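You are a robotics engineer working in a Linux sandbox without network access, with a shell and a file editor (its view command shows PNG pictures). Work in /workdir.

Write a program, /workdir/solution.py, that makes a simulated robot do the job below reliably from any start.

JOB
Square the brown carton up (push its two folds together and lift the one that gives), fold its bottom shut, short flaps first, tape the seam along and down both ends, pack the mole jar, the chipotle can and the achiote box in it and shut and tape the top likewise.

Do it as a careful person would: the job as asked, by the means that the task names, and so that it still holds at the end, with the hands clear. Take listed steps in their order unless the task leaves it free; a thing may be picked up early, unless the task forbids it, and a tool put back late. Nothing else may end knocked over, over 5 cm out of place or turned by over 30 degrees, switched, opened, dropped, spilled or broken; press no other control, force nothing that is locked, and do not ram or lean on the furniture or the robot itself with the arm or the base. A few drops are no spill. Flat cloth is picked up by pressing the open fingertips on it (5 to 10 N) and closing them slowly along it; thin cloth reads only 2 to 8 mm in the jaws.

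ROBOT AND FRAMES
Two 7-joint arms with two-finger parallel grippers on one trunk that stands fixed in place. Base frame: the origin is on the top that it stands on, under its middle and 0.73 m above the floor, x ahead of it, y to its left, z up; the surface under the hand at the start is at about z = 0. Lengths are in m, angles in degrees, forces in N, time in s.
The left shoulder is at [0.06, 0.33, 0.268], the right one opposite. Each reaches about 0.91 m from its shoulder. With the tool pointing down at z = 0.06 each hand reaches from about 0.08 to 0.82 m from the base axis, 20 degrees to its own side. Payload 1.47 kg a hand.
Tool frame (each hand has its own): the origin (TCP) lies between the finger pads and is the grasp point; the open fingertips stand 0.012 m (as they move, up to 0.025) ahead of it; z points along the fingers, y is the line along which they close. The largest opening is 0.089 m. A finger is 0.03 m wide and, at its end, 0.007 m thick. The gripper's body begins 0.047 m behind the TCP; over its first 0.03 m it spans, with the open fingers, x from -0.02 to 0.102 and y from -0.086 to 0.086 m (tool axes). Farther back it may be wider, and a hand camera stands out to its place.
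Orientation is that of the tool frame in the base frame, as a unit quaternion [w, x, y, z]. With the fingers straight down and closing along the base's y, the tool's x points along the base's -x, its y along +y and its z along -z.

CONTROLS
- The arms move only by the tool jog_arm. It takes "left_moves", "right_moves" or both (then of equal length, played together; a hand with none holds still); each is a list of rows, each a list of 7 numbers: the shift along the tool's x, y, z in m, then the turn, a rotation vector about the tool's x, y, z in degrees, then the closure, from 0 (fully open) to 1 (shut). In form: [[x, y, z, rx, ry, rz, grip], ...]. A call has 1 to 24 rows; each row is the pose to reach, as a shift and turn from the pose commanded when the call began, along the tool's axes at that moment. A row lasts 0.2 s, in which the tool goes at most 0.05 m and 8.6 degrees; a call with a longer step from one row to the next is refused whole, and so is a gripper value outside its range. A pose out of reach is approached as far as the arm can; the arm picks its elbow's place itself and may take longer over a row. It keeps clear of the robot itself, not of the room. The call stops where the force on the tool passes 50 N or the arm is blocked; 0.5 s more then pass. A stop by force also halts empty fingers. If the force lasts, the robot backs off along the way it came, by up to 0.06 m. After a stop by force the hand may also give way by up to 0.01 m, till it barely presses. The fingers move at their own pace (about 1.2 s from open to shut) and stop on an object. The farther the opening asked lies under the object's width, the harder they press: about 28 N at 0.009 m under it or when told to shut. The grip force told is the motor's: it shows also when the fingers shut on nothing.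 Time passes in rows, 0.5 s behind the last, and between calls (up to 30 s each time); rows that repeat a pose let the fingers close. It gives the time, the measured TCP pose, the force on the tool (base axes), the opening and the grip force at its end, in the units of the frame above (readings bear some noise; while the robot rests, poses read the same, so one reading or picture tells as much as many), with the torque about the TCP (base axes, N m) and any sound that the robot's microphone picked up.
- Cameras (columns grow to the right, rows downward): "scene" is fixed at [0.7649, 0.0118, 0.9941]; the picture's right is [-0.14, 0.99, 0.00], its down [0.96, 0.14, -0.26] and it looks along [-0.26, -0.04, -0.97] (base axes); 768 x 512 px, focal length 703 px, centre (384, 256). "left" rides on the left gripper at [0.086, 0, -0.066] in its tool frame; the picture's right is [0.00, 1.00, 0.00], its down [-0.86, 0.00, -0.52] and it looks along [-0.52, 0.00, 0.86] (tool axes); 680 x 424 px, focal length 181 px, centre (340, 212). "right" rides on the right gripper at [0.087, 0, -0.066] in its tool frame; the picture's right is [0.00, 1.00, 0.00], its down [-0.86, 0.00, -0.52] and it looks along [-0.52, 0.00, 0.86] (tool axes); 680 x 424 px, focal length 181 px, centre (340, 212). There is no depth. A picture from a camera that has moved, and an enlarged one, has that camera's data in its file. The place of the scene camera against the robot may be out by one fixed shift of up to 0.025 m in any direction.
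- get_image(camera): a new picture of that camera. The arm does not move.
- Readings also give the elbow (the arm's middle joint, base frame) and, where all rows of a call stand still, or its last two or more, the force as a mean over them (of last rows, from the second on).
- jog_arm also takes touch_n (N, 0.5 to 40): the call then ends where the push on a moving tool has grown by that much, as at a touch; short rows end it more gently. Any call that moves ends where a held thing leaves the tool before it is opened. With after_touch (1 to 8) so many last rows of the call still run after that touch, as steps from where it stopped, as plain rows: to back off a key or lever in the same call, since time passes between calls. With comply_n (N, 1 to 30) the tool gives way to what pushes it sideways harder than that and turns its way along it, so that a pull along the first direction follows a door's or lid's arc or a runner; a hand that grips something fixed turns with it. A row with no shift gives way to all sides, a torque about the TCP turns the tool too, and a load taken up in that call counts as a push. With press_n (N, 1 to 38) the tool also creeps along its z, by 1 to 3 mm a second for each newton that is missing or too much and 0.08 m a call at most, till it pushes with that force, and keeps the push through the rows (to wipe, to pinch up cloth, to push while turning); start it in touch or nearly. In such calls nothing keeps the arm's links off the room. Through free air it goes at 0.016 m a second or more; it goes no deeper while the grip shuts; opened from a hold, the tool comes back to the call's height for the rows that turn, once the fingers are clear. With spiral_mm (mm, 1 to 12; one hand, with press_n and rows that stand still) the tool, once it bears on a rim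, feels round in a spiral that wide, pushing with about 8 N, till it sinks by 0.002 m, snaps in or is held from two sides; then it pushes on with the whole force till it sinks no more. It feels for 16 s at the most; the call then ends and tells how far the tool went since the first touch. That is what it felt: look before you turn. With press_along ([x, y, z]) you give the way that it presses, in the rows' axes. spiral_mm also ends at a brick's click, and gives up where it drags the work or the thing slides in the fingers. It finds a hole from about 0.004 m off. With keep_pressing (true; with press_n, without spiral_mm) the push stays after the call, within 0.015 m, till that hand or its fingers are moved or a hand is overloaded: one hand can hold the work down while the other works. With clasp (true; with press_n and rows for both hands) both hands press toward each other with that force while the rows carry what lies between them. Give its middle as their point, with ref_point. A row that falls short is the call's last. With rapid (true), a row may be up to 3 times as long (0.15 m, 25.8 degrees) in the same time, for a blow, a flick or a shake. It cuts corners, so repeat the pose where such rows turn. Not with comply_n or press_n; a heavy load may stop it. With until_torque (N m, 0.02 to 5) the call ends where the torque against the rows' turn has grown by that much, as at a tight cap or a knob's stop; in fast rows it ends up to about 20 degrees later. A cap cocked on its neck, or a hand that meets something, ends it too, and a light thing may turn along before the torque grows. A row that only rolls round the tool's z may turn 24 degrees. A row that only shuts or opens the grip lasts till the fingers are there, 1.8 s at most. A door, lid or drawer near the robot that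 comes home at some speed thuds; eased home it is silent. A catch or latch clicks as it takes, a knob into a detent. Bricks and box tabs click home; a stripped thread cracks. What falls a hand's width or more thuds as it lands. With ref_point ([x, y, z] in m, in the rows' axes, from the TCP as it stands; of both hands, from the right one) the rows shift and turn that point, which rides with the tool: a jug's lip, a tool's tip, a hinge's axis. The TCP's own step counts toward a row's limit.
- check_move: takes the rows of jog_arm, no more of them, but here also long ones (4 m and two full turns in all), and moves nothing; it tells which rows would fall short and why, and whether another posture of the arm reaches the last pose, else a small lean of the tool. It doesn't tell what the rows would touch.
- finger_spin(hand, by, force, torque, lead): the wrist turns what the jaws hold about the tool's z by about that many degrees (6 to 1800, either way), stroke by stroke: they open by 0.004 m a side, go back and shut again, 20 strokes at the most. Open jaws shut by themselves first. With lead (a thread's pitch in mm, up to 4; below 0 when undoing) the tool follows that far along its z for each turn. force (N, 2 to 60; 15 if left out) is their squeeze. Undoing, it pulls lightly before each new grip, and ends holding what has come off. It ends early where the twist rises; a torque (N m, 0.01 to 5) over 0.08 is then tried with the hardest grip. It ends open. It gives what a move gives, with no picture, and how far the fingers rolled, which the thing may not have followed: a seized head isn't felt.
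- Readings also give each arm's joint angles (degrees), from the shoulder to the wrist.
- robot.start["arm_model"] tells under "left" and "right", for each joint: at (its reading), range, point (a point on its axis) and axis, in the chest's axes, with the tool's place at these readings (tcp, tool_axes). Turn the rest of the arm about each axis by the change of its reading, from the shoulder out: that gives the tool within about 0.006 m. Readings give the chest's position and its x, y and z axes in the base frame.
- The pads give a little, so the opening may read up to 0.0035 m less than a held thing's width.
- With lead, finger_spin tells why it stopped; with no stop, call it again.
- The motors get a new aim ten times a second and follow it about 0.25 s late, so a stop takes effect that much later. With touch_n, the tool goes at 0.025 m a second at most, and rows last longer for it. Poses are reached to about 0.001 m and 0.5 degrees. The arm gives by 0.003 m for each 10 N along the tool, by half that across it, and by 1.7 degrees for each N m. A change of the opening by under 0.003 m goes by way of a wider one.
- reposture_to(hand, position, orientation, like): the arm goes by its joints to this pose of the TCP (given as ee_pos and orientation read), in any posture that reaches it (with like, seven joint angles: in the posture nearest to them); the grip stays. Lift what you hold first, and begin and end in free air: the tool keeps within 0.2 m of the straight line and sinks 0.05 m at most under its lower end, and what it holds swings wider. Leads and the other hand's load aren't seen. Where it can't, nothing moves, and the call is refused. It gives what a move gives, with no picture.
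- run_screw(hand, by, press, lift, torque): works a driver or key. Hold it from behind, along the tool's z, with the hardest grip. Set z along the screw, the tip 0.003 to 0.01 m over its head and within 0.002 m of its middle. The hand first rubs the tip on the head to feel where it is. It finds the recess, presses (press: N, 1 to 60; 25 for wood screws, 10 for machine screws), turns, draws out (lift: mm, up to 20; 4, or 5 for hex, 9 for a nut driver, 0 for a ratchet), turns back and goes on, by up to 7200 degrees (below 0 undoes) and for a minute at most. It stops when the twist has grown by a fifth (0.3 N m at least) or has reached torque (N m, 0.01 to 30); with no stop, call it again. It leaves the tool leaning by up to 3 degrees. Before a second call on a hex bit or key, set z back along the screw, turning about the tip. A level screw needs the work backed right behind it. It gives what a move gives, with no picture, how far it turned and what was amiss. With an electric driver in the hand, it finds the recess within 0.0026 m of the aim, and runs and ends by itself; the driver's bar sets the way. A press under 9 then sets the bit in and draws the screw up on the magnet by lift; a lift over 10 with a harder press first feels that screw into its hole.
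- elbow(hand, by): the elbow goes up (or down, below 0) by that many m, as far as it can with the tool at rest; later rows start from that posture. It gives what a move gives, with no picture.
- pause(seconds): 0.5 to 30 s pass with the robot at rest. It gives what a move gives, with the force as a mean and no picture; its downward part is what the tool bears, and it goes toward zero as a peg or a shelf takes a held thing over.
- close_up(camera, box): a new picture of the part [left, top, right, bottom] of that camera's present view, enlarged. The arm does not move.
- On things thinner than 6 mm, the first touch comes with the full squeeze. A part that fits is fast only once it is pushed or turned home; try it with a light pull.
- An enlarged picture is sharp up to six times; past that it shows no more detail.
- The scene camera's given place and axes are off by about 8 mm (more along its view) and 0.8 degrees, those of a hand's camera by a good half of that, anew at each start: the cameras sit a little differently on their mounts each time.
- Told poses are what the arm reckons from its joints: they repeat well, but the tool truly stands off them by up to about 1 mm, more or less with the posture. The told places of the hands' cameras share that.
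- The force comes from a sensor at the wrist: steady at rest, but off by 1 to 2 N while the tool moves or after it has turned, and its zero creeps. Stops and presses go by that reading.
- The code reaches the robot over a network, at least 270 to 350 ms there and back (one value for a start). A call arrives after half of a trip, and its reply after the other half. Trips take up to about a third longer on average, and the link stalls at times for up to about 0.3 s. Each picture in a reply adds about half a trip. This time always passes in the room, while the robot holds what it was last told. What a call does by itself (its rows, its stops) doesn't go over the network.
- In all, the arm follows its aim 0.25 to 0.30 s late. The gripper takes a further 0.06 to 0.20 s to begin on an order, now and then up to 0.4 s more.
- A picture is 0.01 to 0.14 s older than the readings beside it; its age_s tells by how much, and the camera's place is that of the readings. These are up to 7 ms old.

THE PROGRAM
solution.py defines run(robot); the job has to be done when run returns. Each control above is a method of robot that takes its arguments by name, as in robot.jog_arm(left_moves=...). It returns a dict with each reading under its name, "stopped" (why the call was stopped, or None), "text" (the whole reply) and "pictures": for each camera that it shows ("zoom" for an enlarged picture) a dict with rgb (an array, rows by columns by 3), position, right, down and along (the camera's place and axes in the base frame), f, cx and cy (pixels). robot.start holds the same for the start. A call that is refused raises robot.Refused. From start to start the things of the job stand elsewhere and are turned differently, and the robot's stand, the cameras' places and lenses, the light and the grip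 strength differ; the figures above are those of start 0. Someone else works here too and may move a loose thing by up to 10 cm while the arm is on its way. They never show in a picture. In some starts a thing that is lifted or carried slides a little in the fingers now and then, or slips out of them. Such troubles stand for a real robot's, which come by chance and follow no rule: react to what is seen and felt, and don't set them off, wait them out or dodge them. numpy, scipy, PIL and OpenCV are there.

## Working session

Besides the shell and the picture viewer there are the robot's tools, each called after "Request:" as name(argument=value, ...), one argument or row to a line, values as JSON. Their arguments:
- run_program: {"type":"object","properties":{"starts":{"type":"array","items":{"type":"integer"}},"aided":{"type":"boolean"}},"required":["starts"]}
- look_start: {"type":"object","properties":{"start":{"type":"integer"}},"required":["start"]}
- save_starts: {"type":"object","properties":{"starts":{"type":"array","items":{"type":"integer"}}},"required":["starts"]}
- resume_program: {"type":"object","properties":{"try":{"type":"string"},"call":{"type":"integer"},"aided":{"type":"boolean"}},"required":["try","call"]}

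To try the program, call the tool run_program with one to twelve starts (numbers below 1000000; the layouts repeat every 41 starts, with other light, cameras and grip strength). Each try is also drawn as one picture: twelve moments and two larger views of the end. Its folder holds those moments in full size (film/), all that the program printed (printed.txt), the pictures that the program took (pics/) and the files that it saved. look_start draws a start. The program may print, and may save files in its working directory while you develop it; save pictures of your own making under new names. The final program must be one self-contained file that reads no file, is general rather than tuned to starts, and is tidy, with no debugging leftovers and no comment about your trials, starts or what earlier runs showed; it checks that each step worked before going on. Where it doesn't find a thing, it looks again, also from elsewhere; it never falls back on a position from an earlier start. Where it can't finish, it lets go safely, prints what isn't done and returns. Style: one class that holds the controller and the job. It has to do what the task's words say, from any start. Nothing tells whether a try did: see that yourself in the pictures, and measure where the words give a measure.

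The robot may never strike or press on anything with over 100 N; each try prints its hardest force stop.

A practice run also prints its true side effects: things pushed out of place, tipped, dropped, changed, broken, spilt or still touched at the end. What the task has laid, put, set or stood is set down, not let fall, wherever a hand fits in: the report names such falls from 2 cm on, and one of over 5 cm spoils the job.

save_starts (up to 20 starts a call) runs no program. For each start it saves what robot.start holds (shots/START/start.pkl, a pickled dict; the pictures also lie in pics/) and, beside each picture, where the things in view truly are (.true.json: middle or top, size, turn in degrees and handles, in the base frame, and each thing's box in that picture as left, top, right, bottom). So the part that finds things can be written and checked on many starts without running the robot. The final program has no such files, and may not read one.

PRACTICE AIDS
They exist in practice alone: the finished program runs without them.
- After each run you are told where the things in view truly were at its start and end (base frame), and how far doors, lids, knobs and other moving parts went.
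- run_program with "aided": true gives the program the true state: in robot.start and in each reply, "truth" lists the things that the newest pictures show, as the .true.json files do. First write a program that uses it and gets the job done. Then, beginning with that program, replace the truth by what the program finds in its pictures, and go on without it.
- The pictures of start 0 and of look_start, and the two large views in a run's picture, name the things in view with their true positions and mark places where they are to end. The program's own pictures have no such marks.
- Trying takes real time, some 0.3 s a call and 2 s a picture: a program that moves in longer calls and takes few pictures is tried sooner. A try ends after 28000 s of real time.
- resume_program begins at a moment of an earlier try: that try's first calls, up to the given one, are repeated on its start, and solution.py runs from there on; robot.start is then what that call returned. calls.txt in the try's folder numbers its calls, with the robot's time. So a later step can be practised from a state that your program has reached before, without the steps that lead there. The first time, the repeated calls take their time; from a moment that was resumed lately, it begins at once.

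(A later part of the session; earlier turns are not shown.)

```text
truly, parts that move: brown carton left top flap turns from 90 (shut) to 0 (open) degrees: 0 at the start, 0 to 149.7 on the way, 91 at the end; brown carton left wall turns from 90 (shut) to 0 (open) degrees: 2 at the start, 2 to 135 on the way, 88.1 at the end; brown carton front top flap turns from 90 (shut) to 0 (open) degrees: 0 at the start, -0.4 to 90.1 on the way, 90.1 at the end; brown carton left bottom flap turns from 90 (shut) to 0 (open) degrees: 0 at the start, 0 to 149.1 on the way, 89.7 at the end; brown carton front bottom flap turns from 90 (shut) to 0 (open) degrees: 0 at the start, 0 to 90 on the way, 90 at the end; brown carton back top flap turns from 90 (shut) to 0 (open) degrees: 0 at the start, -1.9 to 90.3 on the way, 90 at the end; brown carton back wall turns from 90 (shut) to 0 (open) degrees: 178 at the start, 45 to 178 on the way, 91.9 at the end; dial turns from 0 (shut) to 355 (open) degrees: 0 at the start, 0 to 0 on the way, 0 at the end
last step 20

start 4141: the program ran to its end; ended at 1313 s after 702 calls; force stops 0; side effects: none; picture: runs/071_start4141/film.png
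truly, at the start (base frame, m): mole jar middle [0.597, 0.339, 0.038], turned 9.0 degrees; brown carton inside top [0.571, -0.202, 0.089], turned 84.0 degrees; chipotle can middle [0.595, 0.244, 0.027], turned -9.0 degrees; achiote box middle [0.593, 0.149, 0.019], turned 3.0 degrees; brown carton left top flap middle [0.433, -0.222, 0.009], turned to 0.0 degrees (shut 90.0, open 0.0); brown carton front top flap middle [0.433, -0.187, 0.002], turned to 0.0 degrees (shut 90.0, open 0.0); brown carton left wall middle [0.523, -0.232, 0.009], turned to 2.0 degrees (shut 90.0, open 0.0); carton leaflet middle [0.247, -0.018, 0.133], turned 78.0 degrees; aluminum tray middle [0.595, 0.244, 0.007], turned -1.0 degrees; brown carton left bottom flap middle [0.612, -0.242, 0.009], turned to 0.0 degrees (shut 90.0, open 0.0); red tape gun middle [0.494, -0.458, 0.029], turned 170.0 degrees; brown carton back top flap middle [0.452, -0.018, 0.012], turned to 0.0 degrees (shut 90.0, open 0.0); brown carton front bottom flap middle [0.62, -0.208, 0.002], turned to 0.0 degrees (shut 90.0, open 0.0); brown carton back wall middle [0.546, -0.029, 0.012], turned to 178.0 degrees (shut 90.0, open 0.0); dial middle [0.36, 0.56, 0.218], turned to 0.0 degrees (shut 0.0, open 355.0); kitchen timer middle [0.36, 0.56, 0.187], turned 80.0 degrees
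truly, at the end (base frame, m): brown carton middle [0.448, -0.135, 0.052], turned 96.0 degrees; brown carton left top flap middle [0.541, -0.202, 0.098], turned to 91.1 degrees (shut 90.0, open 0.0); brown carton left wall middle [0.546, -0.245, 0.052], turned to 88.0 degrees (shut 90.0, open 0.0); brown carton front top flap middle [0.491, -0.131, 0.103], turned to 90.1 degrees (shut 90.0, open 0.0); brown carton right top flap middle [0.528, -0.045, 0.099], turned to 90.2 degrees (shut 90.0, open 0.0); brown carton back top flap middle [0.577, -0.116, 0.103], turned to 90.0 degrees (shut 90.0, open 0.0); brown carton right wall middle [0.522, -0.002, 0.052], turned to 88.0 degrees (shut 90.0, open 0.0); red tape gun middle [0.495, -0.46, 0.029], turned 172.0 degrees; aluminum tray middle [0.595, 0.244, 0.007], turned -1.0 degrees; brown carton back wall middle [0.62, -0.112, 0.052], turned to 92.0 degrees (shut 90.0, open 0.0); carton leaflet middle [0.247, -0.018, 0.133], turned 78.0 degrees; dial middle [0.36, 0.56, 0.218], turned to 0.0 degrees (shut 0.0, open 355.0); kitchen timer middle [0.36, 0.56, 0.187], turned 80.0 degrees
truly, parts that move: brown carton left top flap turns from 90 (shut) to 0 (open) degrees: 0 at the start, 0 to 149.7 on the way, 91.1 at the end; brown carton front top flap turns from 90 (shut) to 0 (open) degrees: 0 at the start, -0.5 to 90.1 on the way, 90.1 at the end; brown carton left wall turns from 90 (shut) to 0 (open) degrees: 2 at the start, 2 to 135 on the way, 88 at the end; brown carton left bottom flap turns from 90 (shut) to 0 (open) degrees: 0 at the start, 0 to 148.9 on the way, 89.7 at the end; brown carton back top flap turns from 90 (shut) to 0 (open) degrees: 0 at the start, -1.3 to 90.3 on the way, 90 at the end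; brown carton front bottom flap turns from 90 (shut) to 0 (open) degrees: 0 at the start, 0 to 90.1 on the way, 90 at the end; brown carton back wall turns from 90 (shut) to 0 (open) degrees: 178 at the start, 45 to 178 on the way, 92 at the end; dial turns from 0 (shut) to 355 (open) degrees: 0 at the start, 0 to 0 on the way, 0 at the end
last step 20

start 4190: the program ran to its end; ended at 1210 s after 655 calls; force stops 0; side effects: none; picture: runs/071_start4190/film.png
truly, at the start (base frame, m): mole jar middle [0.373, 0.339, 0.038], turned 105.0 degrees; brown carton inside top [0.613, -0.049, 0.089], turned 96.0 degrees; chipotle can middle [0.468, 0.348, 0.027], turned 87.0 degrees; achiote box middle [0.562, 0.357, 0.019], turned 99.0 degrees; carton leaflet middle [0.274, -0.092, 0.133], turned 84.0 degrees; dial middle [0.41, 0.61, 0.218], turned to 0.0 degrees (shut 0.0, open 355.0); brown carton left top flap middle [0.483, -0.098, 0.009], turned to 0.0 degrees (shut 90.0, open 0.0); aluminum tray middle [0.468, 0.348, 0.007], turned 95.0 degrees; kitchen timer middle [0.41, 0.61, 0.187], turned 80.0 degrees; brown carton front top flap middle [0.475, -0.064, 0.002], turned to 0.0 degrees (shut 90.0, open 0.0); brown carton left wall middle [0.572, -0.089, 0.009], turned to 2.0 degrees (shut 90.0, open 0.0); brown carton back top flap middle [0.456, 0.105, 0.012], turned to 0.0 degrees (shut 90.0, open 0.0); brown carton back wall middle [0.55, 0.115, 0.012], turned to 178.0 degrees (shut 90.0, open 0.0); brown carton left bottom flap middle [0.661, -0.079, 0.009], turned to 0.0 degrees (shut 90.0, open 0.0); brown carton front bottom flap middle [0.662, -0.044, 0.002], turned to 0.0 degrees (shut 90.0, open 0.0); kitchen scale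 middle [0.15, 0.62, 0.179], turned 94.0 degrees
truly, at the end (base frame, m): brown carton middle [0.46, -0.058, 0.052], turned 101.0 degrees; brown carton right top flap middle [0.53, 0.039, 0.099], turned to 89.9 degrees (shut 90.0, open 0.0); brown carton right wall middle [0.521, 0.081, 0.052], turned to 88.2 degrees (shut 90.0, open 0.0); brown carton back top flap middle [0.587, -0.027, 0.103], turned to 90.0 degrees (shut 90.0, open 0.0); brown carton front top flap middle [0.502, -0.05, 0.103], turned to 90.2 degrees (shut 90.0, open 0.0); brown carton left top flap middle [0.559, -0.116, 0.098], turned to 91.0 degrees (shut 90.0, open 0.0); brown carton left wall middle [0.569, -0.158, 0.052], turned to 88.2 degrees (shut 90.0, open 0.0); red tape gun middle [0.552, -0.467, 0.029], turned 160.0 degrees; brown carton back wall middle [0.629, -0.019, 0.052], turned to 91.8 degrees (shut 90.0, open 0.0); aluminum tray middle [0.468, 0.348, 0.007], turned 95.0 degrees; carton leaflet middle [0.274, -0.092, 0.133], turned 84.0 degrees
truly, parts that move: dial turns from 0 (shut) to 355 (open) degrees: 0 at the start, 0 to 0 on the way, 0 at the end; brown carton left top flap turns from 90 (shut) to 0 (open) degrees: 0 at the start, 0 to 150.3 on the way, 91 at the end; brown carton front top flap turns from 90 (shut) to 0 (open) degrees: 0 at the start, -0.6 to 90.2 on the way, 90.2 at the end; brown carton left wall turns from 90 (shut) to 0 (open) degrees: 2 at the start, 2 to 135 on the way, 88.2 at the end; brown carton back top flap turns from 90 (shut) to 0 (open) degrees: 0 at the start, -1.5 to 90.3 on the way, 90 at the end; brown carton back wall turns from 90 (shut) to 0 (open) degrees: 178 at the start, 45 to 178 on the way, 91.8 at the end; brown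 carton left bottom flap turns from 90 (shut) to 0 (open) degrees: 0 at the start, 0 to 146.5 on the way, 89.7 at the end; brown carton front bottom flap turns from 90 (shut) to 0 (open) degrees: 0 at the start, 0 to 90.3 on the way, 90 at the end
last step 20

start 4201: the program ran to its end; ended at 1282 s after 697 calls; force stops 0; side effects: none; picture: runs/071_start4201/film.png
truly, at the start (base frame, m): brown carton middle [0.481, -0.24, 0.002], turned 79.0 degrees; mole jar middle [0.538, 0.161, 0.038], turned -164.0 degrees; brown carton inside top [0.524, -0.249, 0.089], turned 79.0 degrees; chipotle can middle [0.528, 0.255, 0.027], turned 178.0 degrees; achiote box middle [0.518, 0.35, 0.019], turned -170.0 degrees; brown carton left top flap middle [0.386, -0.258, 0.009], turned to 0.0 degrees (shut 90.0, open 0.0); aluminum tray middle [0.528, 0.255, 0.007], turned -174.0 degrees; brown carton front top flap middle [0.388, -0.223, 0.002], turned to 0.0 degrees (shut 90.0, open 0.0); brown carton left wall middle [0.474, -0.275, 0.009], turned to 2.0 degrees (shut 90.0, open 0.0); brown carton back top flap middle [0.42, -0.056, 0.012], turned to 0.0 degrees (shut 90.0, open 0.0); brown carton back wall middle [0.513, -0.074, 0.012], turned to 178.0 degrees (shut 90.0, open 0.0); brown carton left bottom flap middle [0.562, -0.292, 0.009], turned to 0.0 degrees (shut 90.0, open 0.0); carton leaflet middle [0.196, -0.056, 0.133], turned 91.0 degrees; brown carton front bottom flap middle [0.573, -0.258, 0.002], turned to 0.0 degrees (shut 90.0, open 0.0); red tape gun middle [0.505, -0.492, 0.029], turned 177.0 degrees; brown carton back bottom flap middle [0.605, -0.091, 0.012], turned to 0.0 degrees (shut 90.0, open 0.0)
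truly, at the end (base frame, m): brown carton middle [0.417, -0.13, 0.052], turned 96.0 degrees; brown carton left top flap middle [0.51, -0.197, 0.099], turned to 90.0 degrees (shut 90.0, open 0.0); brown carton left wall middle [0.515, -0.24, 0.052], turned to 88.6 degrees (shut 90.0, open 0.0); brown carton front top flap middle [0.46, -0.125, 0.103], turned to 90.2 degrees (shut 90.0, open 0.0); brown carton right top flap middle [0.496, -0.041, 0.098], turned to 91.3 degrees (shut 90.0, open 0.0); brown carton back top flap middle [0.546, -0.113, 0.103], turned to 90.0 degrees (shut 90.0, open 0.0); brown carton right wall middle [0.491, 0.002, 0.052], turned to 88.6 degrees (shut 90.0, open 0.0); aluminum tray middle [0.528, 0.255, 0.007], turned -174.0 degrees; red tape gun middle [0.505, -0.493, 0.029], turned 178.0 degrees; brown carton back wall middle [0.589, -0.108, 0.052], turned to 91.4 degrees (shut 90.0, open 0.0); carton leaflet middle [0.196, -0.056, 0.133], turned 91.0 degrees
truly, parts that move: brown carton left top flap turns from 90 (shut) to 0 (open) degrees: 0 at the start, 0 to 147.9 on the way, 90 at the end; brown carton front top flap turns from 90 (shut) to 0 (open) degrees: 0 at the start, -0.6 to 90.2 on the way, 90.2 at the end; brown carton left wall turns from 90 (shut) to 0 (open) degrees: 2 at the start, 2 to 135 on the way, 88.6 at the end; brown carton back top flap turns from 90 (shut) to 0 (open) degrees: 0 at the start, -0.8 to 90.3 on the way, 90 at the end; brown carton back wall turns from 90 (shut) to 0 (open) degrees: 178 at the start, 45 to 178 on the way, 91.4 at the end; brown carton left bottom flap turns from 90 (shut) to 0 (open) degrees: 0 at the start, 0 to 148.4 on the way, 89.7 at the end; brown carton front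 bottom flap turns from 90 (shut) to 0 (open) degrees: 0 at the start, 0 to 90.2 on the way, 90 at the end; brown carton back bottom flap turns from 90 (shut) to 0 (open) degrees: 0 at the start, 0 to 90.3 on the way, 90 at the end
last step 20
```

```bash
cd /workdir; grep -n "== 14" -A70 runs/071_start4212/out.txt | grep -v "^[0-9]*-roll\|shorts\|longs" | cut -c1-170; grep -n "== 3 " -B3 -A12 runs/071_start{4158,4240,4281,4117,4199}/out.txt | cut -c15-190 | grep -v "clasp\|carried\|shorts"
```

```text
127:== 14 set the carton straight to shut its top call 483 t=983
128-place 0.31 [  0.683  -0.149 -64.   ]
129- see carton 0.582 -0.066 -76 q0.82 err -2 -0 -1.1
130-clasp 10.4
131-  carried 10.3 88.0 Bb=90 Fb=90 Lb=90 Rb=90 F [-4.1  9.9  2.8] [ 2.5 -9.8 -0.3]
132-== 15 fold the short top flaps call 499 t=1026
133- see carton 0.687 -0.150 -65 q0.84 err -0 -3 -0.5
136- see carton 0.685 -0.149 -64 q0.85 err -1 -2 0.2
139-== 16 fold the long top flaps call 535 t=1100
140- see carton 0.686 -0.150 -64 q0.82 err -1 -2 0.1
142-  held 88.0 Bt=90 Ft=90 Lb=90 Lt=90 Rb=90 Rt=91 F [-1.   2.9  8. ] [ 0.   0.2 -0.5]
143-== 17 tape the first half of the top seam call 559 t=1139
144- see carton 0.685 -0.149 -60 q0.91 err -1 -1 1.1
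145-bear [-0.68  2.56  7.5 ]
146- see gun 0.811 -0.455 185 q0.74 err -1 -1 0.4
147-handle 1.2
150-wall 0.0021957215909755197
154- see carton 0.688 -0.150 -60 q0.91 err 1 -2 0.8
155-tape [40 40 45 66 64 65 64 62 59 56]
156-== 18 turn the carton round call 601 t=1213
157-stop -0.16 [  0.688  -0.15  -60.013] [   0.688   -0.07  -135.   ]
158-reach -0.16 left leaflet gap 0.022 ball 14 slack -1 haste 19 [ 3. 75. 38. 29. -6. 63. 51.]
159-Trying to turn the carton round: the left arm has no room to work.
160-TROUBLE 601 set_for_tape>swivel>carry>approach>reach
161-stop -0.16 [  0.688  -0.15  -60.013] [   0.688   -0.07  -135.   ]
162-reach -0.16 left leaflet gap 0.022 ball 14 slack -1 haste 19 [ 3. 75. 38. 29. -6. 63. 51.]
163-Trying to turn the carton round: the left arm has no room to work.
164-TROUBLE 601 set_for_tape>swivel>carry>approach>reach
165-stop -0.19 [  0.688  -0.15  -60.013] [   0.688   -0.07  -135.   ]
166-reach -0.16 left leaflet gap 0.021 ball 14 slack -1 haste 19 [ 3. 75. 38. 29. -6. 63. 51.]
167-Trying to turn the carton round: the left arm has no room to work.
168-TROUBLE 601 set_for_tape>swivel>carry>approach>reach
169-stop -0.16 [  0.688  -0.15  -60.013] [   0.688   -0.07  -135.   ]
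170-reach -0.17 left leaflet gap 0.024 ball 14 slack -1 haste 19 [ 2. 75. 40. 29. -8. 63. 51.]
171-Trying to turn the carton round: the left arm has no room to work.
172-TROUBLE 601 set_for_tape>swivel>carry>approach>reach
173-stop -0.01 [  0.688  -0.15  -60.013] [   0.678   -0.1   -135.   ]
174-reach 0.08 left leaflet gap 0.029 ball 14 slack 5 haste 18 [  2.  73.  43.  35. -11.  59.  55.]
175-reach 0.01 right leaflet gap 0.006 ball 14 slack 3 haste 17 [-17.  69.  45.  33. -23.  84.  63.]
176- see carton 0.688 -0.149 -61 q0.87 err 2 -2 -0.2
177-clasp 10.0
178-  carried 9.8 88.0 Bt=90 Ft=90 Lt=90 Rt=91 F [ 6.3  5.8 -0.1] [-9.3 -5.9  5.3]
179-stop 0.03 [   0.678   -0.1   -135.   ] [   0.678   -0.1   -225.   ]
180-reach 0.03 left leaflet gap 0.006 ball 14 slack 6 haste 19 [ 86.  51. -54. 102.  15.  26. 169.]
181-reach 0.07 right leaflet gap 0.009 ball 14 slack 5 haste 21 [ 36.  16. -21. 132. -22.  10. 170.]
182- see carton 0.679 -0.099 -135 q0.87 err -0 -3 -0.2
183-clasp 11.8
184-  carried 8.1 88.0 Bt=90 Ft=90 Lt=90 Rt=91 F [5.  5.  0.8] [-8.2 -4.8  4.3]
185- see carton 0.682 -0.100 -224 q0.88 err 2 -1 0.2
186-clasp 11.6
187-  carried 9.7 88.0 Bt=90 Ft=90 Lt=90 Rt=91 F [-5.9  8.5  2.5] [ 3.6 -7.9 -0.9]
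188-== 19 tape the second half of the top seam call 660 t=1350
189- see carton 0.678 -0.061 -237 q0.90 err -1 -0 0.7
190-bear [-2.6  1.6  9.8]
191-reach 0.4 right leaflet gap 0.041 ball 16 slack 13 haste 23 [   6.   10.   14.  119.  162.   46. -160.]
192- see gun 0.812 -0.456 186 q0.74 err -0 -1 0.7
193-handle 0.8
196-wall 0.0013789851035894037
4158/out.txt-29- see carton 0.436 0.308 104 q0.85 err -1 1 -0.3
4158/out.txt:30:== 3 set the carton straight to shut its bottom call 86 t=176
4158/out.txt-31-place 0.26 [ 0.453  0.368 95.   ]
4158/out.txt-32- see carton 0.436 0.308 104 q0.88 err -1 1 -0.5
4158/out.txt-35-== 4 fold the short bottom flaps call 103 t=219
4158/out.txt-36- see carton 0.454 0.369 94 q0.82 err -0 2 -0.8
4158/out.txt-39-reach 0.15 left carton gap 0.012 ball 17 slack 35 haste 6 [-16. -13.  -5. 146.  38.  34.  42.]
4158/out.txt-40-reach 0.11 right carton gap 0.013 ball 17 slack 6 haste 13 [ 59.  51.   0.  36. -11.  67. 144.]
4158/out.txt-41- see carton 0.450 0.372 94 q0.77 err -1 1 -0.5

4240/out.txt-30- see carton 0.429 0.223 116 q0.88 err 1 2 -0.3
4240/out.txt:31:== 3 set the carton straight to shut its bottom call 85 t=173
4240/out.txt-32-place -9.0 [ 0.421  0.209 95.   ]
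4240/out.txt-33- see carton 0.429 0.223 116 q0.81 err 1 2 -0.8
4240/out.txt-36-== 4 fold the short bottom flaps call 102 t=206
4240/out.txt-37-swing right [ 12.  -2.  27. 116.  25.  55. 109.] [  3.5  -1.7  36.1 116.   25.8  54.6 108.9] None
4240/out.txt-38-swing right [ 23.   0.  19. 106.  17.  64. 117.] [  4.6   0.7  37.1 106.   16.7  64.3 117.6] None
4240/out.txt-39- see carton 0.398 0.233 95 q0.78 err -0 3 -0.3
4240/out.txt-42- see carton 0.397 0.231 96 q0.82 err 0 -1 0.3

4281/out.txt-39- see carton 0.379 0.260 115 q0.84 err -2 2 -1.0
4281/out.txt:40:== 3 set the carton straight to shut its bottom call 99 t=206
4281/out.txt-41-place 0.26 [ 0.453  0.368 95.   ]
4281/out.txt-42- see carton 0.380 0.260 115 q0.83 err -1 3 -0.8
4281/out.txt-45-== 4 fold the short bottom flaps call 117 t=263
4281/out.txt-46- see carton 0.452 0.372 96 q0.79 err 0 4 -0.0
4281/out.txt-49-reach 0.15 left carton gap 0.012 ball 17 slack 34 haste 6 [-19. -14.  -2. 147.  38.  34.  42.]
4281/out.txt-50-reach -0.01 right carton gap 0.012 ball 17 slack 3 haste 15 [ 61.  53.  -6.  33.  -4.  68. 140.]
4281/out.txt-51- see carton 0.449 0.374 95 q0.77 err 0 2 -0.4

4117/out.txt-29- see carton 0.448 0.275 115 q0.79 err 1 -1 1.0
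4117/out.txt:30:== 3 set the carton straight to shut its bottom call 82 t=180
4117/out.txt-31-place 0.26 [  0.445   0.318 123.   ]
4117/out.txt-32- see carton 0.447 0.275 115 q0.79 err -0 -1 0.4
4117/out.txt-35-== 4 fold the short bottom flaps call 99 t=232
4117/out.txt-36- see carton 0.446 0.318 123 q0.79 err 0 -1 -0.2
4117/out.txt-39-reach 0.15 left carton gap 0.013 ball 17 slack 14 haste 8 [ -4. -28.  -9. 167.   9.  14.  99.]
4117/out.txt-40-reach 0.15 right carton gap 0.013 ball 17 slack 24 haste 8 [ 49.  41.   8.  54.   1.  58. 107.]
4117/out.txt-41- see carton 0.444 0.316 123 q0.71 err 1 -1 0.0

4199/out.txt-31- see carton 0.446 0.281 114 q0.79 err -3 1 -0.1
4199/out.txt:32:== 3 set the carton straight to shut its bottom call 82 t=186
4199/out.txt-33-place 0.26 [  0.53    0.233 116.   ]
4199/out.txt-34- see carton 0.446 0.281 115 q0.84 err -3 1 0.2
4199/out.txt-37-== 4 fold the short bottom flaps call 99 t=239
4199/out.txt-38- see carton 0.530 0.235 114 q0.81 err -3 1 -1.7
4199/out.txt-41-reach 0.21 right carton gap 0.025 ball 17 slack 8 haste 13 [ 39.  47.   9.  38.   4.  79. 109.]
4199/out.txt-42- see carton 0.526 0.235 115 q0.68 err -3 -0 -0.7
```

```bash
cd /workdir && for s in 4158 4240 4117 4199; do echo "#### $s"; grep -A24 "== 6 " runs/071_start$s/out.txt | grep "reach\|Trying\|glide\|handle\|== 7" | cut -c1-150; done; for s in 4117 4199; do echo "#### $s"; grep "^reach\|^stop\|^place\|Trying\|^==" runs/071_start$s/out.txt | cut -c1-120 | awk '/^==/{h=$0;next}{if(h)print h; h="";print}' | grep -v "reach 0.[23]"; done; grep -h "  bent" runs/071*/out.txt
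```

```text
#### 4158
no glide right
reach -0.2 right leaflet gap 0.031 ball 14 slack 27 haste 15 [  33.   26.   36.  120. -134.   94.  148.]
Trying to tape the first half of the bottom seam: the right arm has no room to work.
TROUBLE 181 bring_gun>reach
no glide right
reach -0.19 right leaflet gap 0.033 ball 14 slack 25 haste 15 [  37.   25.   31.  119. -133.   92.  150.]
Trying to tape the first half of the bottom seam: the right arm has no room to work.
TROUBLE 203 bring_gun>reach
reach -0.18 right leaflet gap 0.030 ball 14 slack 16 haste 39 [  9.  70.  55.  46. -49.  65.  -7.]
Trying to tape the first half of the bottom seam: the right arm has no room to work.
TROUBLE 215 bring_gun>take_gun>take>approach>reach
no glide right
reach -0.19 right leaflet gap 0.033 ball 14 slack 25 haste 15 [  36.   25.   32.  120. -134.   93.  150.]
#### 4240
reach -9.0 right no posture
Trying to tape the first half of the bottom seam: the right arm has no room to work.
TROUBLE 165 bring_gun>take_gun>take>approach>reach
reach -9.0 right no posture
Trying to tape the first half of the bottom seam: the right arm has no room to work.
TROUBLE 171 bring_gun>take_gun>take>approach>reach
reach -9.0 right no posture
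Trying to tape the first half of the bottom seam: the right arm has no room to work.
TROUBLE 177 bring_gun>take_gun>take>approach>reach
reach -9.0 right no posture
Trying to tape the first half of the bottom seam: the right arm has no room to work.
TROUBLE 183 bring_gun>take_gun>take>approach>reach
reach -9.0 right no posture
Trying to tape the first half of the bottom seam: the right arm has no room to work.
#### 4117
handle -0.1
== 7 turn the carton round call 206 t=428
reach 0.31 right room gap 0.020 ball 10 slack 31 haste 17 [ 92.  40. -31.  89. 144. -37.  42.]
#### 4199
handle -2.3
== 7 turn the carton round call 209 t=437
reach 0.38 right leaflet gap 0.024 ball 12 slack 41 haste 13 [ 86.  39. -20.  88. 134. -41.  49.]
#### 4117
== 2 stand it bottom up call 64 t=150
== 3 set the carton straight to shut its bottom call 82 t=180
place 0.26 [  0.445   0.318 123.   ]
== 4 fold the short bottom flaps call 99 t=232
reach 0.15 left carton gap 0.013 ball 17 slack 14 haste 8 [ -4. -28.  -9. 167.   9.  14.  99.]
reach 0.15 right carton gap 0.013 ball 17 slack 24 haste 8 [ 49.  41.   8.  54.   1.  58. 107.]
== 7 turn the carton round call 206 t=428
== 9 lay it on its side call 316 t=633
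place 0.32 [  0.445   0.318 -95.   ]
== 10 stand it upright call 353 t=718
== 14 set the carton straight to shut its top call 480 t=982
place 0.34 [  0.537   0.283 -57.   ]
== 15 fold the short top flaps call 499 t=1036
== 16 fold the long top flaps call 532 t=1106
== 19 tape the second half of the top seam call 670 t=1347
#### 4199
== 1 square the carton call 8 t=17
place 0.38 [  0.449   0.279 115.   ]
== 2 stand it bottom up call 62 t=153
== 3 set the carton straight to shut its bottom call 82 t=186
place 0.26 [  0.53    0.233 116.   ]
== 4 fold the short bottom flaps call 99 t=239
== 7 turn the carton round call 209 t=437
== 10 stand it upright call 356 t=722
reach 0.04 right leaflet gap 0.007 ball 15 slack 32 haste 28 [-11.  86.  80.  68. -19.  77. 141.]
Trying to stand it upright: the right arm would hit something.
place 0.35 [  0.463   0.25  -76.723]
== 13 pack the achiote box call 449 t=934
== 14 set the carton straight to shut its top call 488 t=1016
place 0.33 [  0.537   0.283 -57.   ]
== 15 fold the short top flaps call 508 t=1071
== 17 tape the first half of the top seam call 565 t=1180
== 18 turn the carton round call 614 t=1265
place 0.39 [  0.537   0.283 -57.   ]
== 19 tape the second half of the top seam call 674 t=1378
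  bent 134.9  F [ 0.3 -1.2  1.2] [0.  0.1 0.1]
  bent 135.0  F [ 0.8 -0.3  2.8] [-0.2  0.  -0. ]
  bent 135.0  F [ 1.  -0.3  2.8] [-0.2  0.  -0. ]
  bent 135.0  F [ 0.6 -1.   2.8] [0.1 0.3 0.2]
  bent 135.0  F [-0.2  0.3  1.1] [ 0.3  0.2 -0.4]
  bent 134.9  F [-0.1 -0.2  1.2] [-0.1  0.   0. ]
  bent 135.0  F [ 0.3 -1.3  2.7] [-0.2  0.1 -0.2]
  bent 135.0  F [ 0.5 -0.5  2.2] [0.4 0.1 0. ]
  bent 135.0  F [-0.4 -0.   0.4] [0. 0. 0.]
  bent 135.0  F [-0.4 -1.1  2.3] [0.3 1.  0.1]
  bent 135.0  F [ 1.1 -0.8  2.9] [ 0.1  0.1 -0.2]
  bent 135.0  F [ 0.9 -1.4  3. ] [0.2 0.2 0.1]
```

```bash
cd /workdir && cat > dev/runstate.py <<'E'
import sys,pickle; sys.path.insert(0,'/workdir/dev')
import dry,numpy as np,time
from mock import Mock
from functools import partial
def at(run,k):
    ns,d=dry.make(0); S=pickle.load(open(f'/workdir/runs/{run}/start.pkl','rb')); T=pickle.load(open(f'/workdir/runs/{run}/state_{k}.pkl','rb'))
    S.update(T.pop('_reply')); d=type(d)(Mock(ns,0,S)); d.__dict__.update(T); d.robot.g={h:d.aim[h][2] for h in d.aim}
    return ns,d
E
cat > /tmp/a.py <<'E'
import sys; sys.path.insert(0,'/workdir/dev')
from runstate import *
for run in ('4158','4240','4117','4199','4281'):
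    ns,d=at('071_start'+run,3); print(run,d.pose['tape gun'],d.pose['leaflet'],np.round(d.free,3),'tilt used',pickle.load(open(f'/workdir/runs/071_start{run}/state_4.pkl','rb'))['taping_tilt'])
    for tilt in ns['TAPING_TILTS']+(-24,):
        st=d.gun_way((tilt,False)); path=[s['right'] for s in st]
        m40=d.plan('right',path,tries=40)[0]; m,tr=d.plan('right',path,tries=400)
        print('  ',tilt,'hand %.2f m40 %.2f m400 %.2f'%(d.hand_gap('right',path,("tape gun", "carton", "table"))/.02,m40,m),end=' '); d.explain('right',tr)
E
python3 /tmp/a.py; grep -n "def postures" -A22 src/a_geom.py; grep -n "def slack" -A8 src/a_geom.py
```

```text
4158 [  0.746   0.107 231.488] [ 0.264  0.115 46.656] [-0.64  0.46] tilt used -17
   18 hand 5.56 m40 -9.00 m400 -9.00 right no posture
   14 hand 5.54 m40 -9.00 m400 -9.00 right no posture
   10 hand 5.52 m40 -9.00 m400 -9.00 right no posture
   5 hand 5.49 m40 -9.00 m400 -9.00 right no posture
   0 hand 5.46 m40 -9.00 m400 -9.00 right no posture
   -6 hand 5.42 m40 -9.00 m400 -9.00 right no posture
   -12 hand 5.38 m40 -0.59 m400 -0.54 right leaflet gap 0.008 ball 6 slack -11 haste 6 [ 32.  82. -13.  19.  19.  68. -25.]
   -17 hand 5.36 m40 0.59 m400 0.59 right leaflet gap 0.043 ball 6 slack 18 haste 5 [ 30.  61.  -1.  48.   8.  56. -25.]
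   -24 hand 5.32 m40 1.00 m400 1.00 right leaflet gap 0.076 ball 6 slack 33 haste 4 [ 26.  54.   6.  63.   6.  41. -27.]
4240 [  0.756   0.105 246.405] [ 0.266  0.117 46.874] [-0.686  0.46 ] tilt used 18
   18 hand 7.60 m40 -9.00 m400 -9.00 right no posture
   14 hand 7.53 m40 -9.00 m400 -9.00 right no posture
   10 hand 7.45 m40 -9.00 m400 -9.00 right no posture
   5 hand 7.36 m40 -9.00 m400 -9.00 right no posture
   0 hand 7.26 m40 -9.00 m400 -9.00 right no posture
   -6 hand 7.14 m40 -9.00 m400 -9.00 right no posture
   -12 hand 7.03 m40 -9.00 m400 -9.00 right no posture
   -17 hand 6.94 m40 -9.00 m400 -9.00 right no posture
   -24 hand 6.81 m40 -0.38 m400 -0.33 right leaflet gap 0.031 ball 6 slack -5 haste 4 [ 18.  82.  46.  25. -33.  60. -35.]
4117 [  0.748   0.107 231.462] [ 0.264  0.111 46.307] [-0.642  0.46 ] tilt used -17
   18 hand 5.56 m40 -9.00 m400 -9.00 right no posture
   14 hand 5.54 m40 -9.00 m400 -9.00 right no posture
   10 hand 5.51 m40 -9.00 m400 -9.00 right no posture
   5 hand 5.48 m40 -9.00 m400 -9.00 right no posture
   0 hand 5.45 m40 -9.00 m400 -9.00 right no posture
   -6 hand 5.42 m40 -9.00 m400 -9.00 right no posture
   -12 hand 5.38 m40 -9.00 m400 -9.00 right no posture
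   -17 hand 5.35 m40 0.53 m400 0.53 right leaflet gap 0.037 ball 6 slack 16 haste 5 [ 30.  61.  -1.  46.   8.  57. -25.]
   -24 hand 5.31 m40 1.00 m400 1.00 right leaflet gap 0.071 ball 6 slack 33 haste 4 [ 26.  54.   6.  63.   6.  41. -27.]
4199 [  0.744   0.104 230.889] [ 0.261  0.115 46.959] [-0.64  0.46] tilt used -17
   18 hand 5.48 m40 -9.00 m400 -9.00 right no posture
   14 hand 5.46 m40 -9.00 m400 -9.00 right no posture
   10 hand 5.44 m40 -9.00 m400 -9.00 right no posture
   5 hand 5.41 m40 -9.00 m400 -9.00 right no posture
   0 hand 5.39 m40 -9.00 m400 -9.00 right no posture
   -6 hand 5.35 m40 -9.00 m400 -9.00 right no posture
   -12 hand 5.32 m40 -0.26 m400 -0.25 right leaflet gap 0.032 ball 6 slack -3 haste 5 [ 20.  75.  48.  27. -44.  75. -12.]
   -17 hand 5.30 m40 0.70 m400 0.70 right leaflet gap 0.049 ball 6 slack 20 haste 5 [ 30.  59.  -0.  50.   8.  55. -25.]
   -24 hand 5.26 m40 1.00 m400 1.00 right leaflet gap 0.079 ball 6 slack 35 haste 4 [ 27.  52.   4.  65.   8.  40. -27.]
4281 [  0.745   0.106 231.282] [ 0.26   0.114 46.623] [-0.64  0.46] tilt used -17
   18 hand 5.53 m40 -9.00 m400 -9.00 right no posture
   14 hand 5.51 m40 -9.00 m400 -9.00 right no posture
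   10 hand 5.49 m40 -9.00 m400 -9.00 right no posture
   5 hand 5.46 m40 -9.00 m400 -9.00 right no posture
   0 hand 5.43 m40 -9.00 m400 -9.00 right no posture
   -6 hand 5.40 m40 -9.00 m400 -9.00 right no posture
   -12 hand 5.36 m40 -0.16 m400 -0.17 right leaflet gap 0.002 ball 6 slack -1 haste 5 [ 34.  70. -16.  29.  20.  71. -26.]
   -17 hand 5.34 m40 0.65 m400 0.65 right leaflet gap 0.051 ball 6 slack 19 haste 5 [ 26.  60.   7.  49.   0.  55. -22.]
   -24 hand 5.30 m40 1.00 m400 1.00 right leaflet gap 0.082 ball 6 slack 34 haste 4 [ 22.  53.  12.  64.  -1.  40. -23.]
196:    def postures(self, place, axes, near, rng, tries=120):
197-        """Distinct postures that reach a tool pose."""
198-        seeds = rng.uniform([-100, -60, -110, 40, -170, -70, -170], [100, 70, 110, 150, 170, 130, 170], (tries, 7))
199-        q, error = self.solve(np.vstack([near, near + rng.normal(0, 20, (15, 7)), seeds]), place, axes, 22)
200-        q = q[(error < 1e-3) & (np.abs(q[:, 0]) < 115) & (np.abs(q[:, 2]) < 115)]
201-        return q[np.sort(np.unique(np.round(q / 14), axis=0, return_index=True)[1])]
202-
203-    def slack(self, q):
204-        """Degrees left to the nearest joint limit, to a stretched elbow or to a locked shoulder."""
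205-        return np.minimum.reduce([np.minimum(q - self.range[0], self.range[1] - q).min(-1), q[..., 3] - 30,
206-                                  np.hypot(q[..., 1], np.abs(q[..., 2]) - 90) - 5])
203:    def slack(self, q):
204-        """Degrees left to the nearest joint limit, to a stretched elbow or to a locked shoulder."""
205-        return np.minimum.reduce([np.minimum(q - self.range[0], self.range[1] - q).min(-1), q[..., 3] - 30,
206-                                  np.hypot(q[..., 1], np.abs(q[..., 2]) - 90) - 5])
```

```bash
cd /workdir && cat > /tmp/a.py <<'E'
import sys; sys.path.insert(0,'/workdir/dev')
from runstate import *
ns,d=at('071_start4158',3); d.gun_tilt=d.taping_tilt=-17
for pose in ((.453,.368,95),(.445,.318,123),(.53,.233,116),(.5,.27,123),(.5,.27,130),(.48,.3,135)):
    pose=np.array(pose); d.note('carton',pose); print(pose,d.off_leaflet(pose),d.crowding(pose))
    for n,st in (('gun',d.gun_way((-17,True))[1:]),('strip',d.strip_way(pose)),('long',d.long_flap_way(pose)),('short',d.short_flap_way(0,150,.07,pose,0))):
        for h in st[0]:
            path=[s[h] for s in st]; m,tr=d.plan(h,path,tries=100)
            print('  ',n,'hand %.2f m %.2f'%(d.hand_gap(h,path,("carton", "table"))/.02,m),end=' '); d.explain(h,tr)
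E
python3 /tmp/a.py
cat > /tmp/b.py <<'E'
import sys; sys.path.insert(0,'/workdir/dev')
from runstate import *
ns,d=at('071_start4212',18); print(d.pose,d.table_end,[a.points[0] for a in d.arm.values()])
lm=d.least_mark
def least(needs,best):
    m=lm(needs,best)
    if len(needs)==4: print(needs[2][0].args[-1] if hasattr(needs[2][0],'args') else '',[round(d.choose(w,o)[1],2) for w,o in needs])
    return m
d.least_mark=least
d.carry=lambda *a: 1/0
try: d.turn_round()
except ZeroDivisionError: pass
E
python3 /tmp/b.py
```

```text
[ 0.453  0.368 95.   ] [ 0.453  0.368 95.   ] 0.04930357685228966
   gun hand 2.23 m 0.28 right leaflet gap 0.020 ball 14 slack 15 haste 37 [ 10.  70.  54.  45. -48.  64.  -7.]
   strip hand 5.42 m 0.43 right leaflet gap 0.027 ball 14 slack 22 haste 17 [  75.   54.    3.   52. -113.   81.  118.]
   long hand 8.07 m 1.00 left carton gap 0.057 ball 17 slack 53 haste 6 [-40.  19.  14.  83.  34.  94.  67.]
   long hand 10.75 m 0.72 right carton gap 0.041 ball 17 slack 40 haste 4 [ 53.  26.  15.  83.  23.  37. 135.]
   short hand 7.91 m 0.58 left carton gap 0.034 ball 17 slack 49 haste 6 [-34.  -6.  11. 132.  18.  59.  62.]
   short hand 11.50 m -9.00 right no posture
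[  0.445   0.318 123.   ] [  0.445   0.318 123.   ] 0.007023579774871447
   gun hand 2.23 m 0.22 right leaflet gap 0.016 ball 13 slack 15 haste 28 [ 47.  44.   1. 108.  16. -80.   0.]
   strip hand 6.37 m 0.33 right leaflet gap 0.021 ball 13 slack 11 haste 11 [ 31.  50.  29. 104.  11. -84. -20.]
   long hand 8.14 m 0.98 left leaflet gap 0.054 ball 1 slack 31 haste 6 [-37. -25.   9. 150.  53.  64.  65.]
   long hand 10.16 m 0.72 right carton gap 0.041 ball 17 slack 31 haste 6 [44. 41.  2. 61. 42. 72. 92.]
   short hand 7.82 m 0.58 left carton gap 0.034 ball 17 slack 29 haste 6 [-27. -23.   9. 152.  24.  50.  89.]
   short hand 9.35 m -9.00 right no posture
[  0.53    0.233 116.   ] [  0.53    0.233 116.   ] 0.017843596554981994
   gun hand 2.23 m 0.22 right leaflet gap 0.016 ball 13 slack 10 haste 29 [ 13.  51.  38. 109.   5. -85. -24.]
   strip hand 5.87 m 0.24 right leaflet gap 0.017 ball 11 slack 12 haste 8 [ 26.  43.  13. 111.   9. -83.  -5.]
   long hand 12.17 m 0.89 left leaflet gap 0.050 ball 1 slack 44 haste 6 [-34. -10.  24. 137.  58.  55.  69.]
   long hand 7.91 m 0.72 right carton gap 0.041 ball 17 slack 37 haste 6 [35. 38.  2. 67. 42. 72. 88.]
   short hand 11.71 m 0.58 left carton gap 0.034 ball 17 slack 44 haste 6 [-24.  -6.  21. 137.  23.  46.  98.]
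   short hand 6.76 m -9.00 right no posture
[  0.5    0.27 123.  ] [  0.5    0.27 123.  ] 0.011973327243177345
   gun hand 2.23 m 0.46 right leaflet gap 0.028 ball 11 slack 15 haste 27 [ 12.  56.  44. 104.  -2. -80. -27.]
   strip hand 6.73 m 0.43 right leaflet gap 0.027 ball 11 slack 16 haste 7 [ 34.  45.   5. 106.   6. -79.   1.]
   long hand 10.48 m 1.00 left carton gap 0.057 ball 17 slack 36 haste 6 [-41. -19.  24. 145.  61.  58.  69.]
   long hand 9.07 m 0.72 right carton gap 0.041 ball 17 slack 25 haste 7 [38. 44.  1. 55. 42. 78. 88.]
   short hand 10.17 m 0.58 left carton gap 0.034 ball 17 slack 37 haste 6 [-24. -14.  16. 144.  25.  45.  98.]
   short hand 7.33 m -9.00 right no posture
[  0.5    0.27 130.  ] [  0.5    0.27 130.  ] 0.011973327243177345
   gun hand 2.23 m 0.58 right leaflet gap 0.038 ball 11 slack 18 haste 25 [ 21.  62.  19.  48. -12.  56. -18.]
   strip hand 7.88 m 0.68 right leaflet gap 0.041 ball 11 slack 20 haste 5 [ 35.  49.   6. 100.  -1. -75.   4.]
   long hand 10.35 m 1.00 left carton gap 0.057 ball 17 slack 32 haste 6 [-41. -24.  26. 149.  66.  54.  73.]
   long hand 8.82 m 0.10 right carton gap 0.041 ball 17 slack 6 haste 10 [26. 60. 40. 36.  8. 86. 96.]
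   short hand 10.04 m 0.58 left carton gap 0.034 ball 17 slack 34 haste 6 [-25. -17.  19. 147.  27.  44. 105.]
   short hand 7.23 m -9.00 right no posture
[  0.48   0.3  135.  ] [  0.48   0.3  135.  ] 0.01904439505504274
   gun hand 2.23 m 0.56 right leaflet gap 0.033 ball 8 slack 18 haste 24 [ 21.  62.  21.  48. -14.  57. -17.]
   strip hand 8.87 m 0.81 right leaflet gap 0.049 ball 10 slack 23 haste 5 [ 38.  52.   3.  93.  -3. -72.   8.]
   long hand 9.34 m 0.97 left carton gap 0.057 ball 17 slack 27 haste 7 [-44. -30.  25. 154.  66.  56.  73.]
   long hand 9.90 m -2.12 right leaflet gap 0.012 ball 6 slack -15 haste 25 [42. 71.  1. 15. 41. 95. 91.]
   short hand 9.05 m 0.58 left carton gap 0.034 ball 17 slack 29 haste 7 [-26. -23.  15. 152.  27.  44. 106.]
   short hand 8.14 m -9.00 right no posture
{'carton': array([  0.688,  -0.15 , -60.013]), 'leaflet': array([ 0.48 , -0.118,  9.911]), 'tape gun': array([  0.811,  -0.455, 185.382]), 'tray': array([  0.707,   0.199, 347.831])} 0.7206715019708414 [array([0.06 , 0.33 , 0.268]), array([ 0.06 , -0.33 ,  0.268])]
[   0.688   -0.15  -135.   ] [np.float64(-0.22), np.float64(-0.04), np.float64(-0.29), np.float64(-0.03)]
[   0.652   -0.127 -135.   ] [np.float64(0.38), np.float64(-1.31), np.float64(-0.68), np.float64(-0.09)]
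[   0.721   -0.15  -135.   ] [np.float64(-2.76), np.float64(0.08), np.float64(-0.77), np.float64(0.08)]
[   0.721   -0.15  -135.   ] [np.float64(-2.19), np.float64(0.1), np.float64(-0.68), np.float64(-0.11)]
[   0.688   -0.11  -135.   ] [np.float64(-0.22), np.float64(0.05), np.float64(0.13), np.float64(0.09)]
[   0.645   -0.088 -135.   ] [np.float64(0.28), np.float64(-1.31), np.float64(0.21), np.float64(-0.02)]
[   0.721   -0.11  -135.   ] [np.float64(-0.53), np.float64(0.15), np.float64(-0.39), np.float64(-0.08)]
[   0.721   -0.11  -135.   ] [np.float64(-0.53), np.float64(0.2), np.float64(-0.62), np.float64(0.11)]
[   0.688   -0.19  -135.   ] [np.float64(-0.22), np.float64(-0.11), np.float64(-1.02), np.float64(-0.2)]
[   0.658   -0.166 -135.   ] [np.float64(0.12), np.float64(-0.4), np.float64(-0.53), np.float64(-0.19)]
[   0.721   -0.19  -135.   ] [np.float64(-2.71), np.float64(0.05), np.float64(-2.57), np.float64(-0.41)]
[   0.721   -0.19  -135.   ] [np.float64(-2.68), np.float64(0.04), np.float64(-2.46), np.float64(0.21)]
[   0.688   -0.07  -135.   ] [np.float64(-0.17), np.float64(0.05), np.float64(0.2), np.float64(0.08)]
[   0.638   -0.049 -135.   ] [np.float64(0.49), np.float64(-1.31), np.float64(0.21), np.float64(-0.02)]
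[   0.721   -0.07  -135.   ] [np.float64(-0.22), np.float64(0.28), np.float64(-0.3), np.float64(0.04)]
[   0.721   -0.07  -135.   ] [np.float64(-0.22), np.float64(0.32), np.float64(-0.37), np.float64(0.08)]
stop -0.16 [  0.688  -0.15  -60.013] [   0.688   -0.07  -135.   ]
```

```bash
cd /workdir && python3 - <<'E'
import sys; sys.path.insert(0,'dev')
from ed import *
sub('c_motion','''[(gap - 0.005) / 0.05, (slack - 3) / 25, (45 - haste) / 28]).clip(None, 1)''','''[(gap - 0.005) / 0.05 - (gap < 0) / 2, (slack - 3) / 25, (45 - haste) / 28]).clip(None, 1)''',
'''            if mark < -0.1:
''','''            if mark < -0.1 - 0.06 * self.failures:  # a straighter elbow will do at need, but no touch
''')
cut('c_motion','    def least_mark(',None,'''    def least_mark(self, needs, best):
        """The least of the marks for each (way, options), less a little for other poor ones. It is only worked out while over best."""
        marks = []
        for way, options in needs:
            if min(marks, default=np.inf) > best:
                marks.append(self.choose(way, options, best=best)[1])
        least, *others = sorted(marks)
        return least - 0.2 * sum(max(0.4 - mark, 0) for mark in others)
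''')
sub('d_find','''        slots = [np.nansum([np.nanmean(np.min(view.sample(placed(mesh((s - 0.012, s + 0.0121, 0.002), (-0.095, 0.1, 0.19), 0.012), pose))
                                              .reshape(2, -1, 3)[..., 2], 1)) for view in views])
                 for s in ((SHORT - LONG) / 2, (LONG - SHORT) / 2)]
''','''        slots = []
        for s in ((SHORT - LONG) / 2, (LONG - SHORT) / 2):
            spots = placed(mesh((s - 0.012, s + 0.0121, 0.002), (-0.095, 0.1, 0.19), 0.012), pose)
            darkest = np.array([view.sample(spots)[:, 2].reshape(2, -1).min(1) for view in views])
            slots.append((np.nansum(darkest, 1) / np.isfinite(darkest).sum(1).clip(1)).sum())
''')
cut('e_job','''        if (goal == self.pose["carton"]).all():''','''    def set_for(self''','''        if (goal == self.pose["carton"]).all():
            return
        for _ in range(7):
            now = self.pose["carton"]
            lead = np.clip(goal[2] - now[2], -16, 16) / 2
            skew = 90 + wrap(now[2] - 90 + lead, 90) - lead - now[2]  # from the seam to the line between the hands
            last = abs(goal[2] + skew - 90) < 50
            end = self.off_leaflet(goal) if last else self.regrip_place(course, skew, goal)
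            if last and norm(end[:2] - now[:2]) > 0.15:
                last, end = False, self.off_leaflet((now + end) / 2)
            self.carry(partial(course, skew, end), self.form, end)
            if last:
                return
        raise Trouble("the carton does not turn")

    def regrip_place(self, course, skew, goal):
        """A pose on the way to the goal in which the hands can set the carton down and take it by its other two sides."""
        now, (out, aside, _) = self.pose["carton"], goal @ self.facing
        way_round, best, choice = np.sign(goal[2] - now[2]), -np.inf, None
        square = 90 + 45 * way_round - skew
        places = [self.facing @ vec(min(x, max(out, self.table_end)), aside + y, square)
                  for y, x in product((0, 0.04, -0.04, 0.08, 0.12), (out, 0.52, out + 0.04, out + 0.09))]
        for number in range(2 * len(places)):
            stop = places[number] if number < len(places) else vec(*choice[:2], square) + self.rng.uniform(-1, 1, 3) * (0.025, 0.025, 5)
            stop = self.off_leaflet(stop)
            if number and (gap_to_blocks(stop[None] * (1, 1, 0), SWEEP, self.blocks(("carton", "table", "leaflet"))) < 0.01
                           or (stop @ self.facing)[0] > max(out, self.table_end) + 0.01):
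                continue
            onward = stop + (0, 0, np.clip(goal[2] - stop[2], -90, 90))
            holds = (now, partial(course, skew, stop)), (stop, partial(course, skew - 90 * way_round, onward))
            mark = self.least_mark([(partial(way, pose), styles) for pose, hold in holds for way, styles in self.clasp_needs(hold)], best)
            if mark > best:
                best, choice = mark, stop
            if best > (0.28 if number < len(places) else 0.15):
                break
        if best < 0.28: print("stop", round(best, 2), now, choice)  # DEV DRY
        return choice

''')
sub('e_job','        if mark < 0.25:\n','        if mark < 0.22:\n')
E
cat > /tmp/b.py <<'E'
import sys; sys.path.insert(0,'/workdir/dev')
from runstate import *
import io,contextlib,re
def one(a):
    run,k,last=a; ns,d=at(run,k); b=io.StringIO(); T=time.process_time()
    with contextlib.redirect_stdout(b):
        for n,(t,f) in list(enumerate(d.steps()))[k:last+1]:
            for d.failures in range(3):
                try: f(); break
                except ns['Trouble'] as e: print(n,'TROUBLE',e); d.attempt('back off',d.back_off)
    return '%s %d cpu %.0f\n'%(run,k,time.process_time()-T)+''.join('   '+l for l in b.getvalue().splitlines(True) if not re.match('reach 0.[23]',l))
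from multiprocessing import Pool
for o in Pool(2).imap(one,[(a.split(':')[0],*map(int,a.split(':')[1:])) for a in sys.argv[1:]]): print(o,end='',flush=True)
E
timeout 560 python3 /tmp/b.py 071_start4212:18:18 069_start4171:18:18 071_start4158:3:6 071_start4281:3:6
```

```text
071_start4212 18 cpu 115
   stop -0.09 [  0.688  -0.15  -60.013] [   0.681   -0.079 -133.665]
   reach 0.05 right leaflet gap 0.009 ball 14 slack 4 haste 19 [-8. 64. 13. 34.  7. 82. 55.]
   stop 0.04 [   0.681   -0.079 -133.665] [   0.688   -0.11  -225.   ]
   reach 0.05 left leaflet gap 0.011 ball 14 slack 4 haste 19 [ 85.  49. -53. 105.  12.  25. 171.]
   reach 0.15 right leaflet gap 0.012 ball 14 slack 9 haste 21 [-7. 66. 35. 39. -7. 75. 49.]
069_start4171 18 cpu 117
   stop -0.79 [  0.688  -0.181 -60.865] [   0.678   -0.124 -133.559]
   reach 0.16 left leaflet gap 0.031 ball 14 slack 7 haste 16 [  3.  72.  42.  37. -11.  56.  58.]
   reach -0.04 right leaflet gap 0.003 ball 14 slack 2 haste 16 [-20.  71.  51.  32. -28.  86.  63.]
   stop -0.1 [   0.678   -0.124 -133.559] [   0.703   -0.119 -220.42 ]
   reach -0.1 left leaflet gap 0.000 ball 14 slack 5 haste 18 [ 87.  56. -55.  97.  19.  31. 170.]
071_start4158 3 cpu 26
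   place 0.26 [  0.474   0.346 109.   ]
   reach 0.15 left carton gap 0.012 ball 17 slack 29 haste 7 [-11. -14.  -5. 152.  38.  21.  57.]
   reach 0.05 right carton gap 0.013 ball 17 slack 4 haste 14 [ 53.  52.   5.  34.  -5.  66. 124.]
071_start4281 3 cpu 30
   place 0.26 [  0.474   0.346 102.   ]
   reach 0.15 left carton gap 0.012 ball 17 slack 33 haste 6 [-14. -12.  -2. 148.  40.  26.  49.]
   reach 0.15 right carton gap 0.012 ball 17 slack 12 haste 10 [ 56.  48.  -2.  42.  -4.  63. 131.]
   no glide right
   reach 0.15 right leaflet gap 0.036 ball 16 slack 17 haste 11 [  56.   19.    5.  122. -132.   82.  158.]
   no glide right
```

```bash
cd /workdir && python3 - <<'E'
import sys; sys.path.insert(0,'dev')
from ed import *
sub('b_sight','''STYLES = [(roll, lean) for lean in (0, 20) for roll in ROLLS]  # likewise for a clasp, with more lean to the side
''','''# How far the hands of a clasp may lean out, best first: just under the carton's top, and where it reaches higher beside them.
STEEP, WIDE = vec(16, 36, 8), vec(28, 48, 38)
STYLES = [(roll, rank) for rank in range(3) for roll in ROLLS]  # for a clasp: the lean toward the robot, and which lean out
''')
sub('e_job',"the half of its length and the tool's least lean.","the half of its length and the tool's leans.",
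'track, half, lean = course(pose)','track, half, leans = course(pose)','lean + style[1], 0.5','leans[style[1]], 0.5',
'return track, END, 29 + abs(sum(pose[3:]))','return track, END, WIDE + 1 + abs(sum(pose[3:]))',
'''        height, lean = {"tube": (0.15, 28), "low": (0.075, 16), "lying": (0.14, 16), "open": (0.075, 28), "tall": (0.155, 16)}[self.form]
''','''        height = {"tube": 0.15, "low": 0.075, "lying": 0.14, "open": 0.075, "tall": 0.155}[self.form]
        leans = WIDE if self.form in ("tube", "open") else STEEP
''','> 45)] / 2, lean\n','> 45)] / 2, leans\n')
E
timeout 560 python3 /tmp/b.py 071_start4212:18:18 069_start4171:18:18 071_start4212:7:7 071_start4227:18:18
```

```text
071_start4212 18 cpu 38
   stop 0.19 [  0.688  -0.15  -60.013] [   0.688   -0.07  -135.   ]
069_start4171 18 cpu 63
   stop 0.27 [   0.674   -0.069 -136.023] [   0.662   -0.136 -221.828]
071_start4212 7 cpu 36
071_start4227 18 cpu 5
```

```bash
cd /workdir && rm -rf src_072 && cp -r src src_072 && (SRC=src_072 timeout 1500 python3 dev/dry.py all > /tmp/dryall.txt 2>&1 &) ; python3 dev/verify.py 071; echo done
```

```text
done
```

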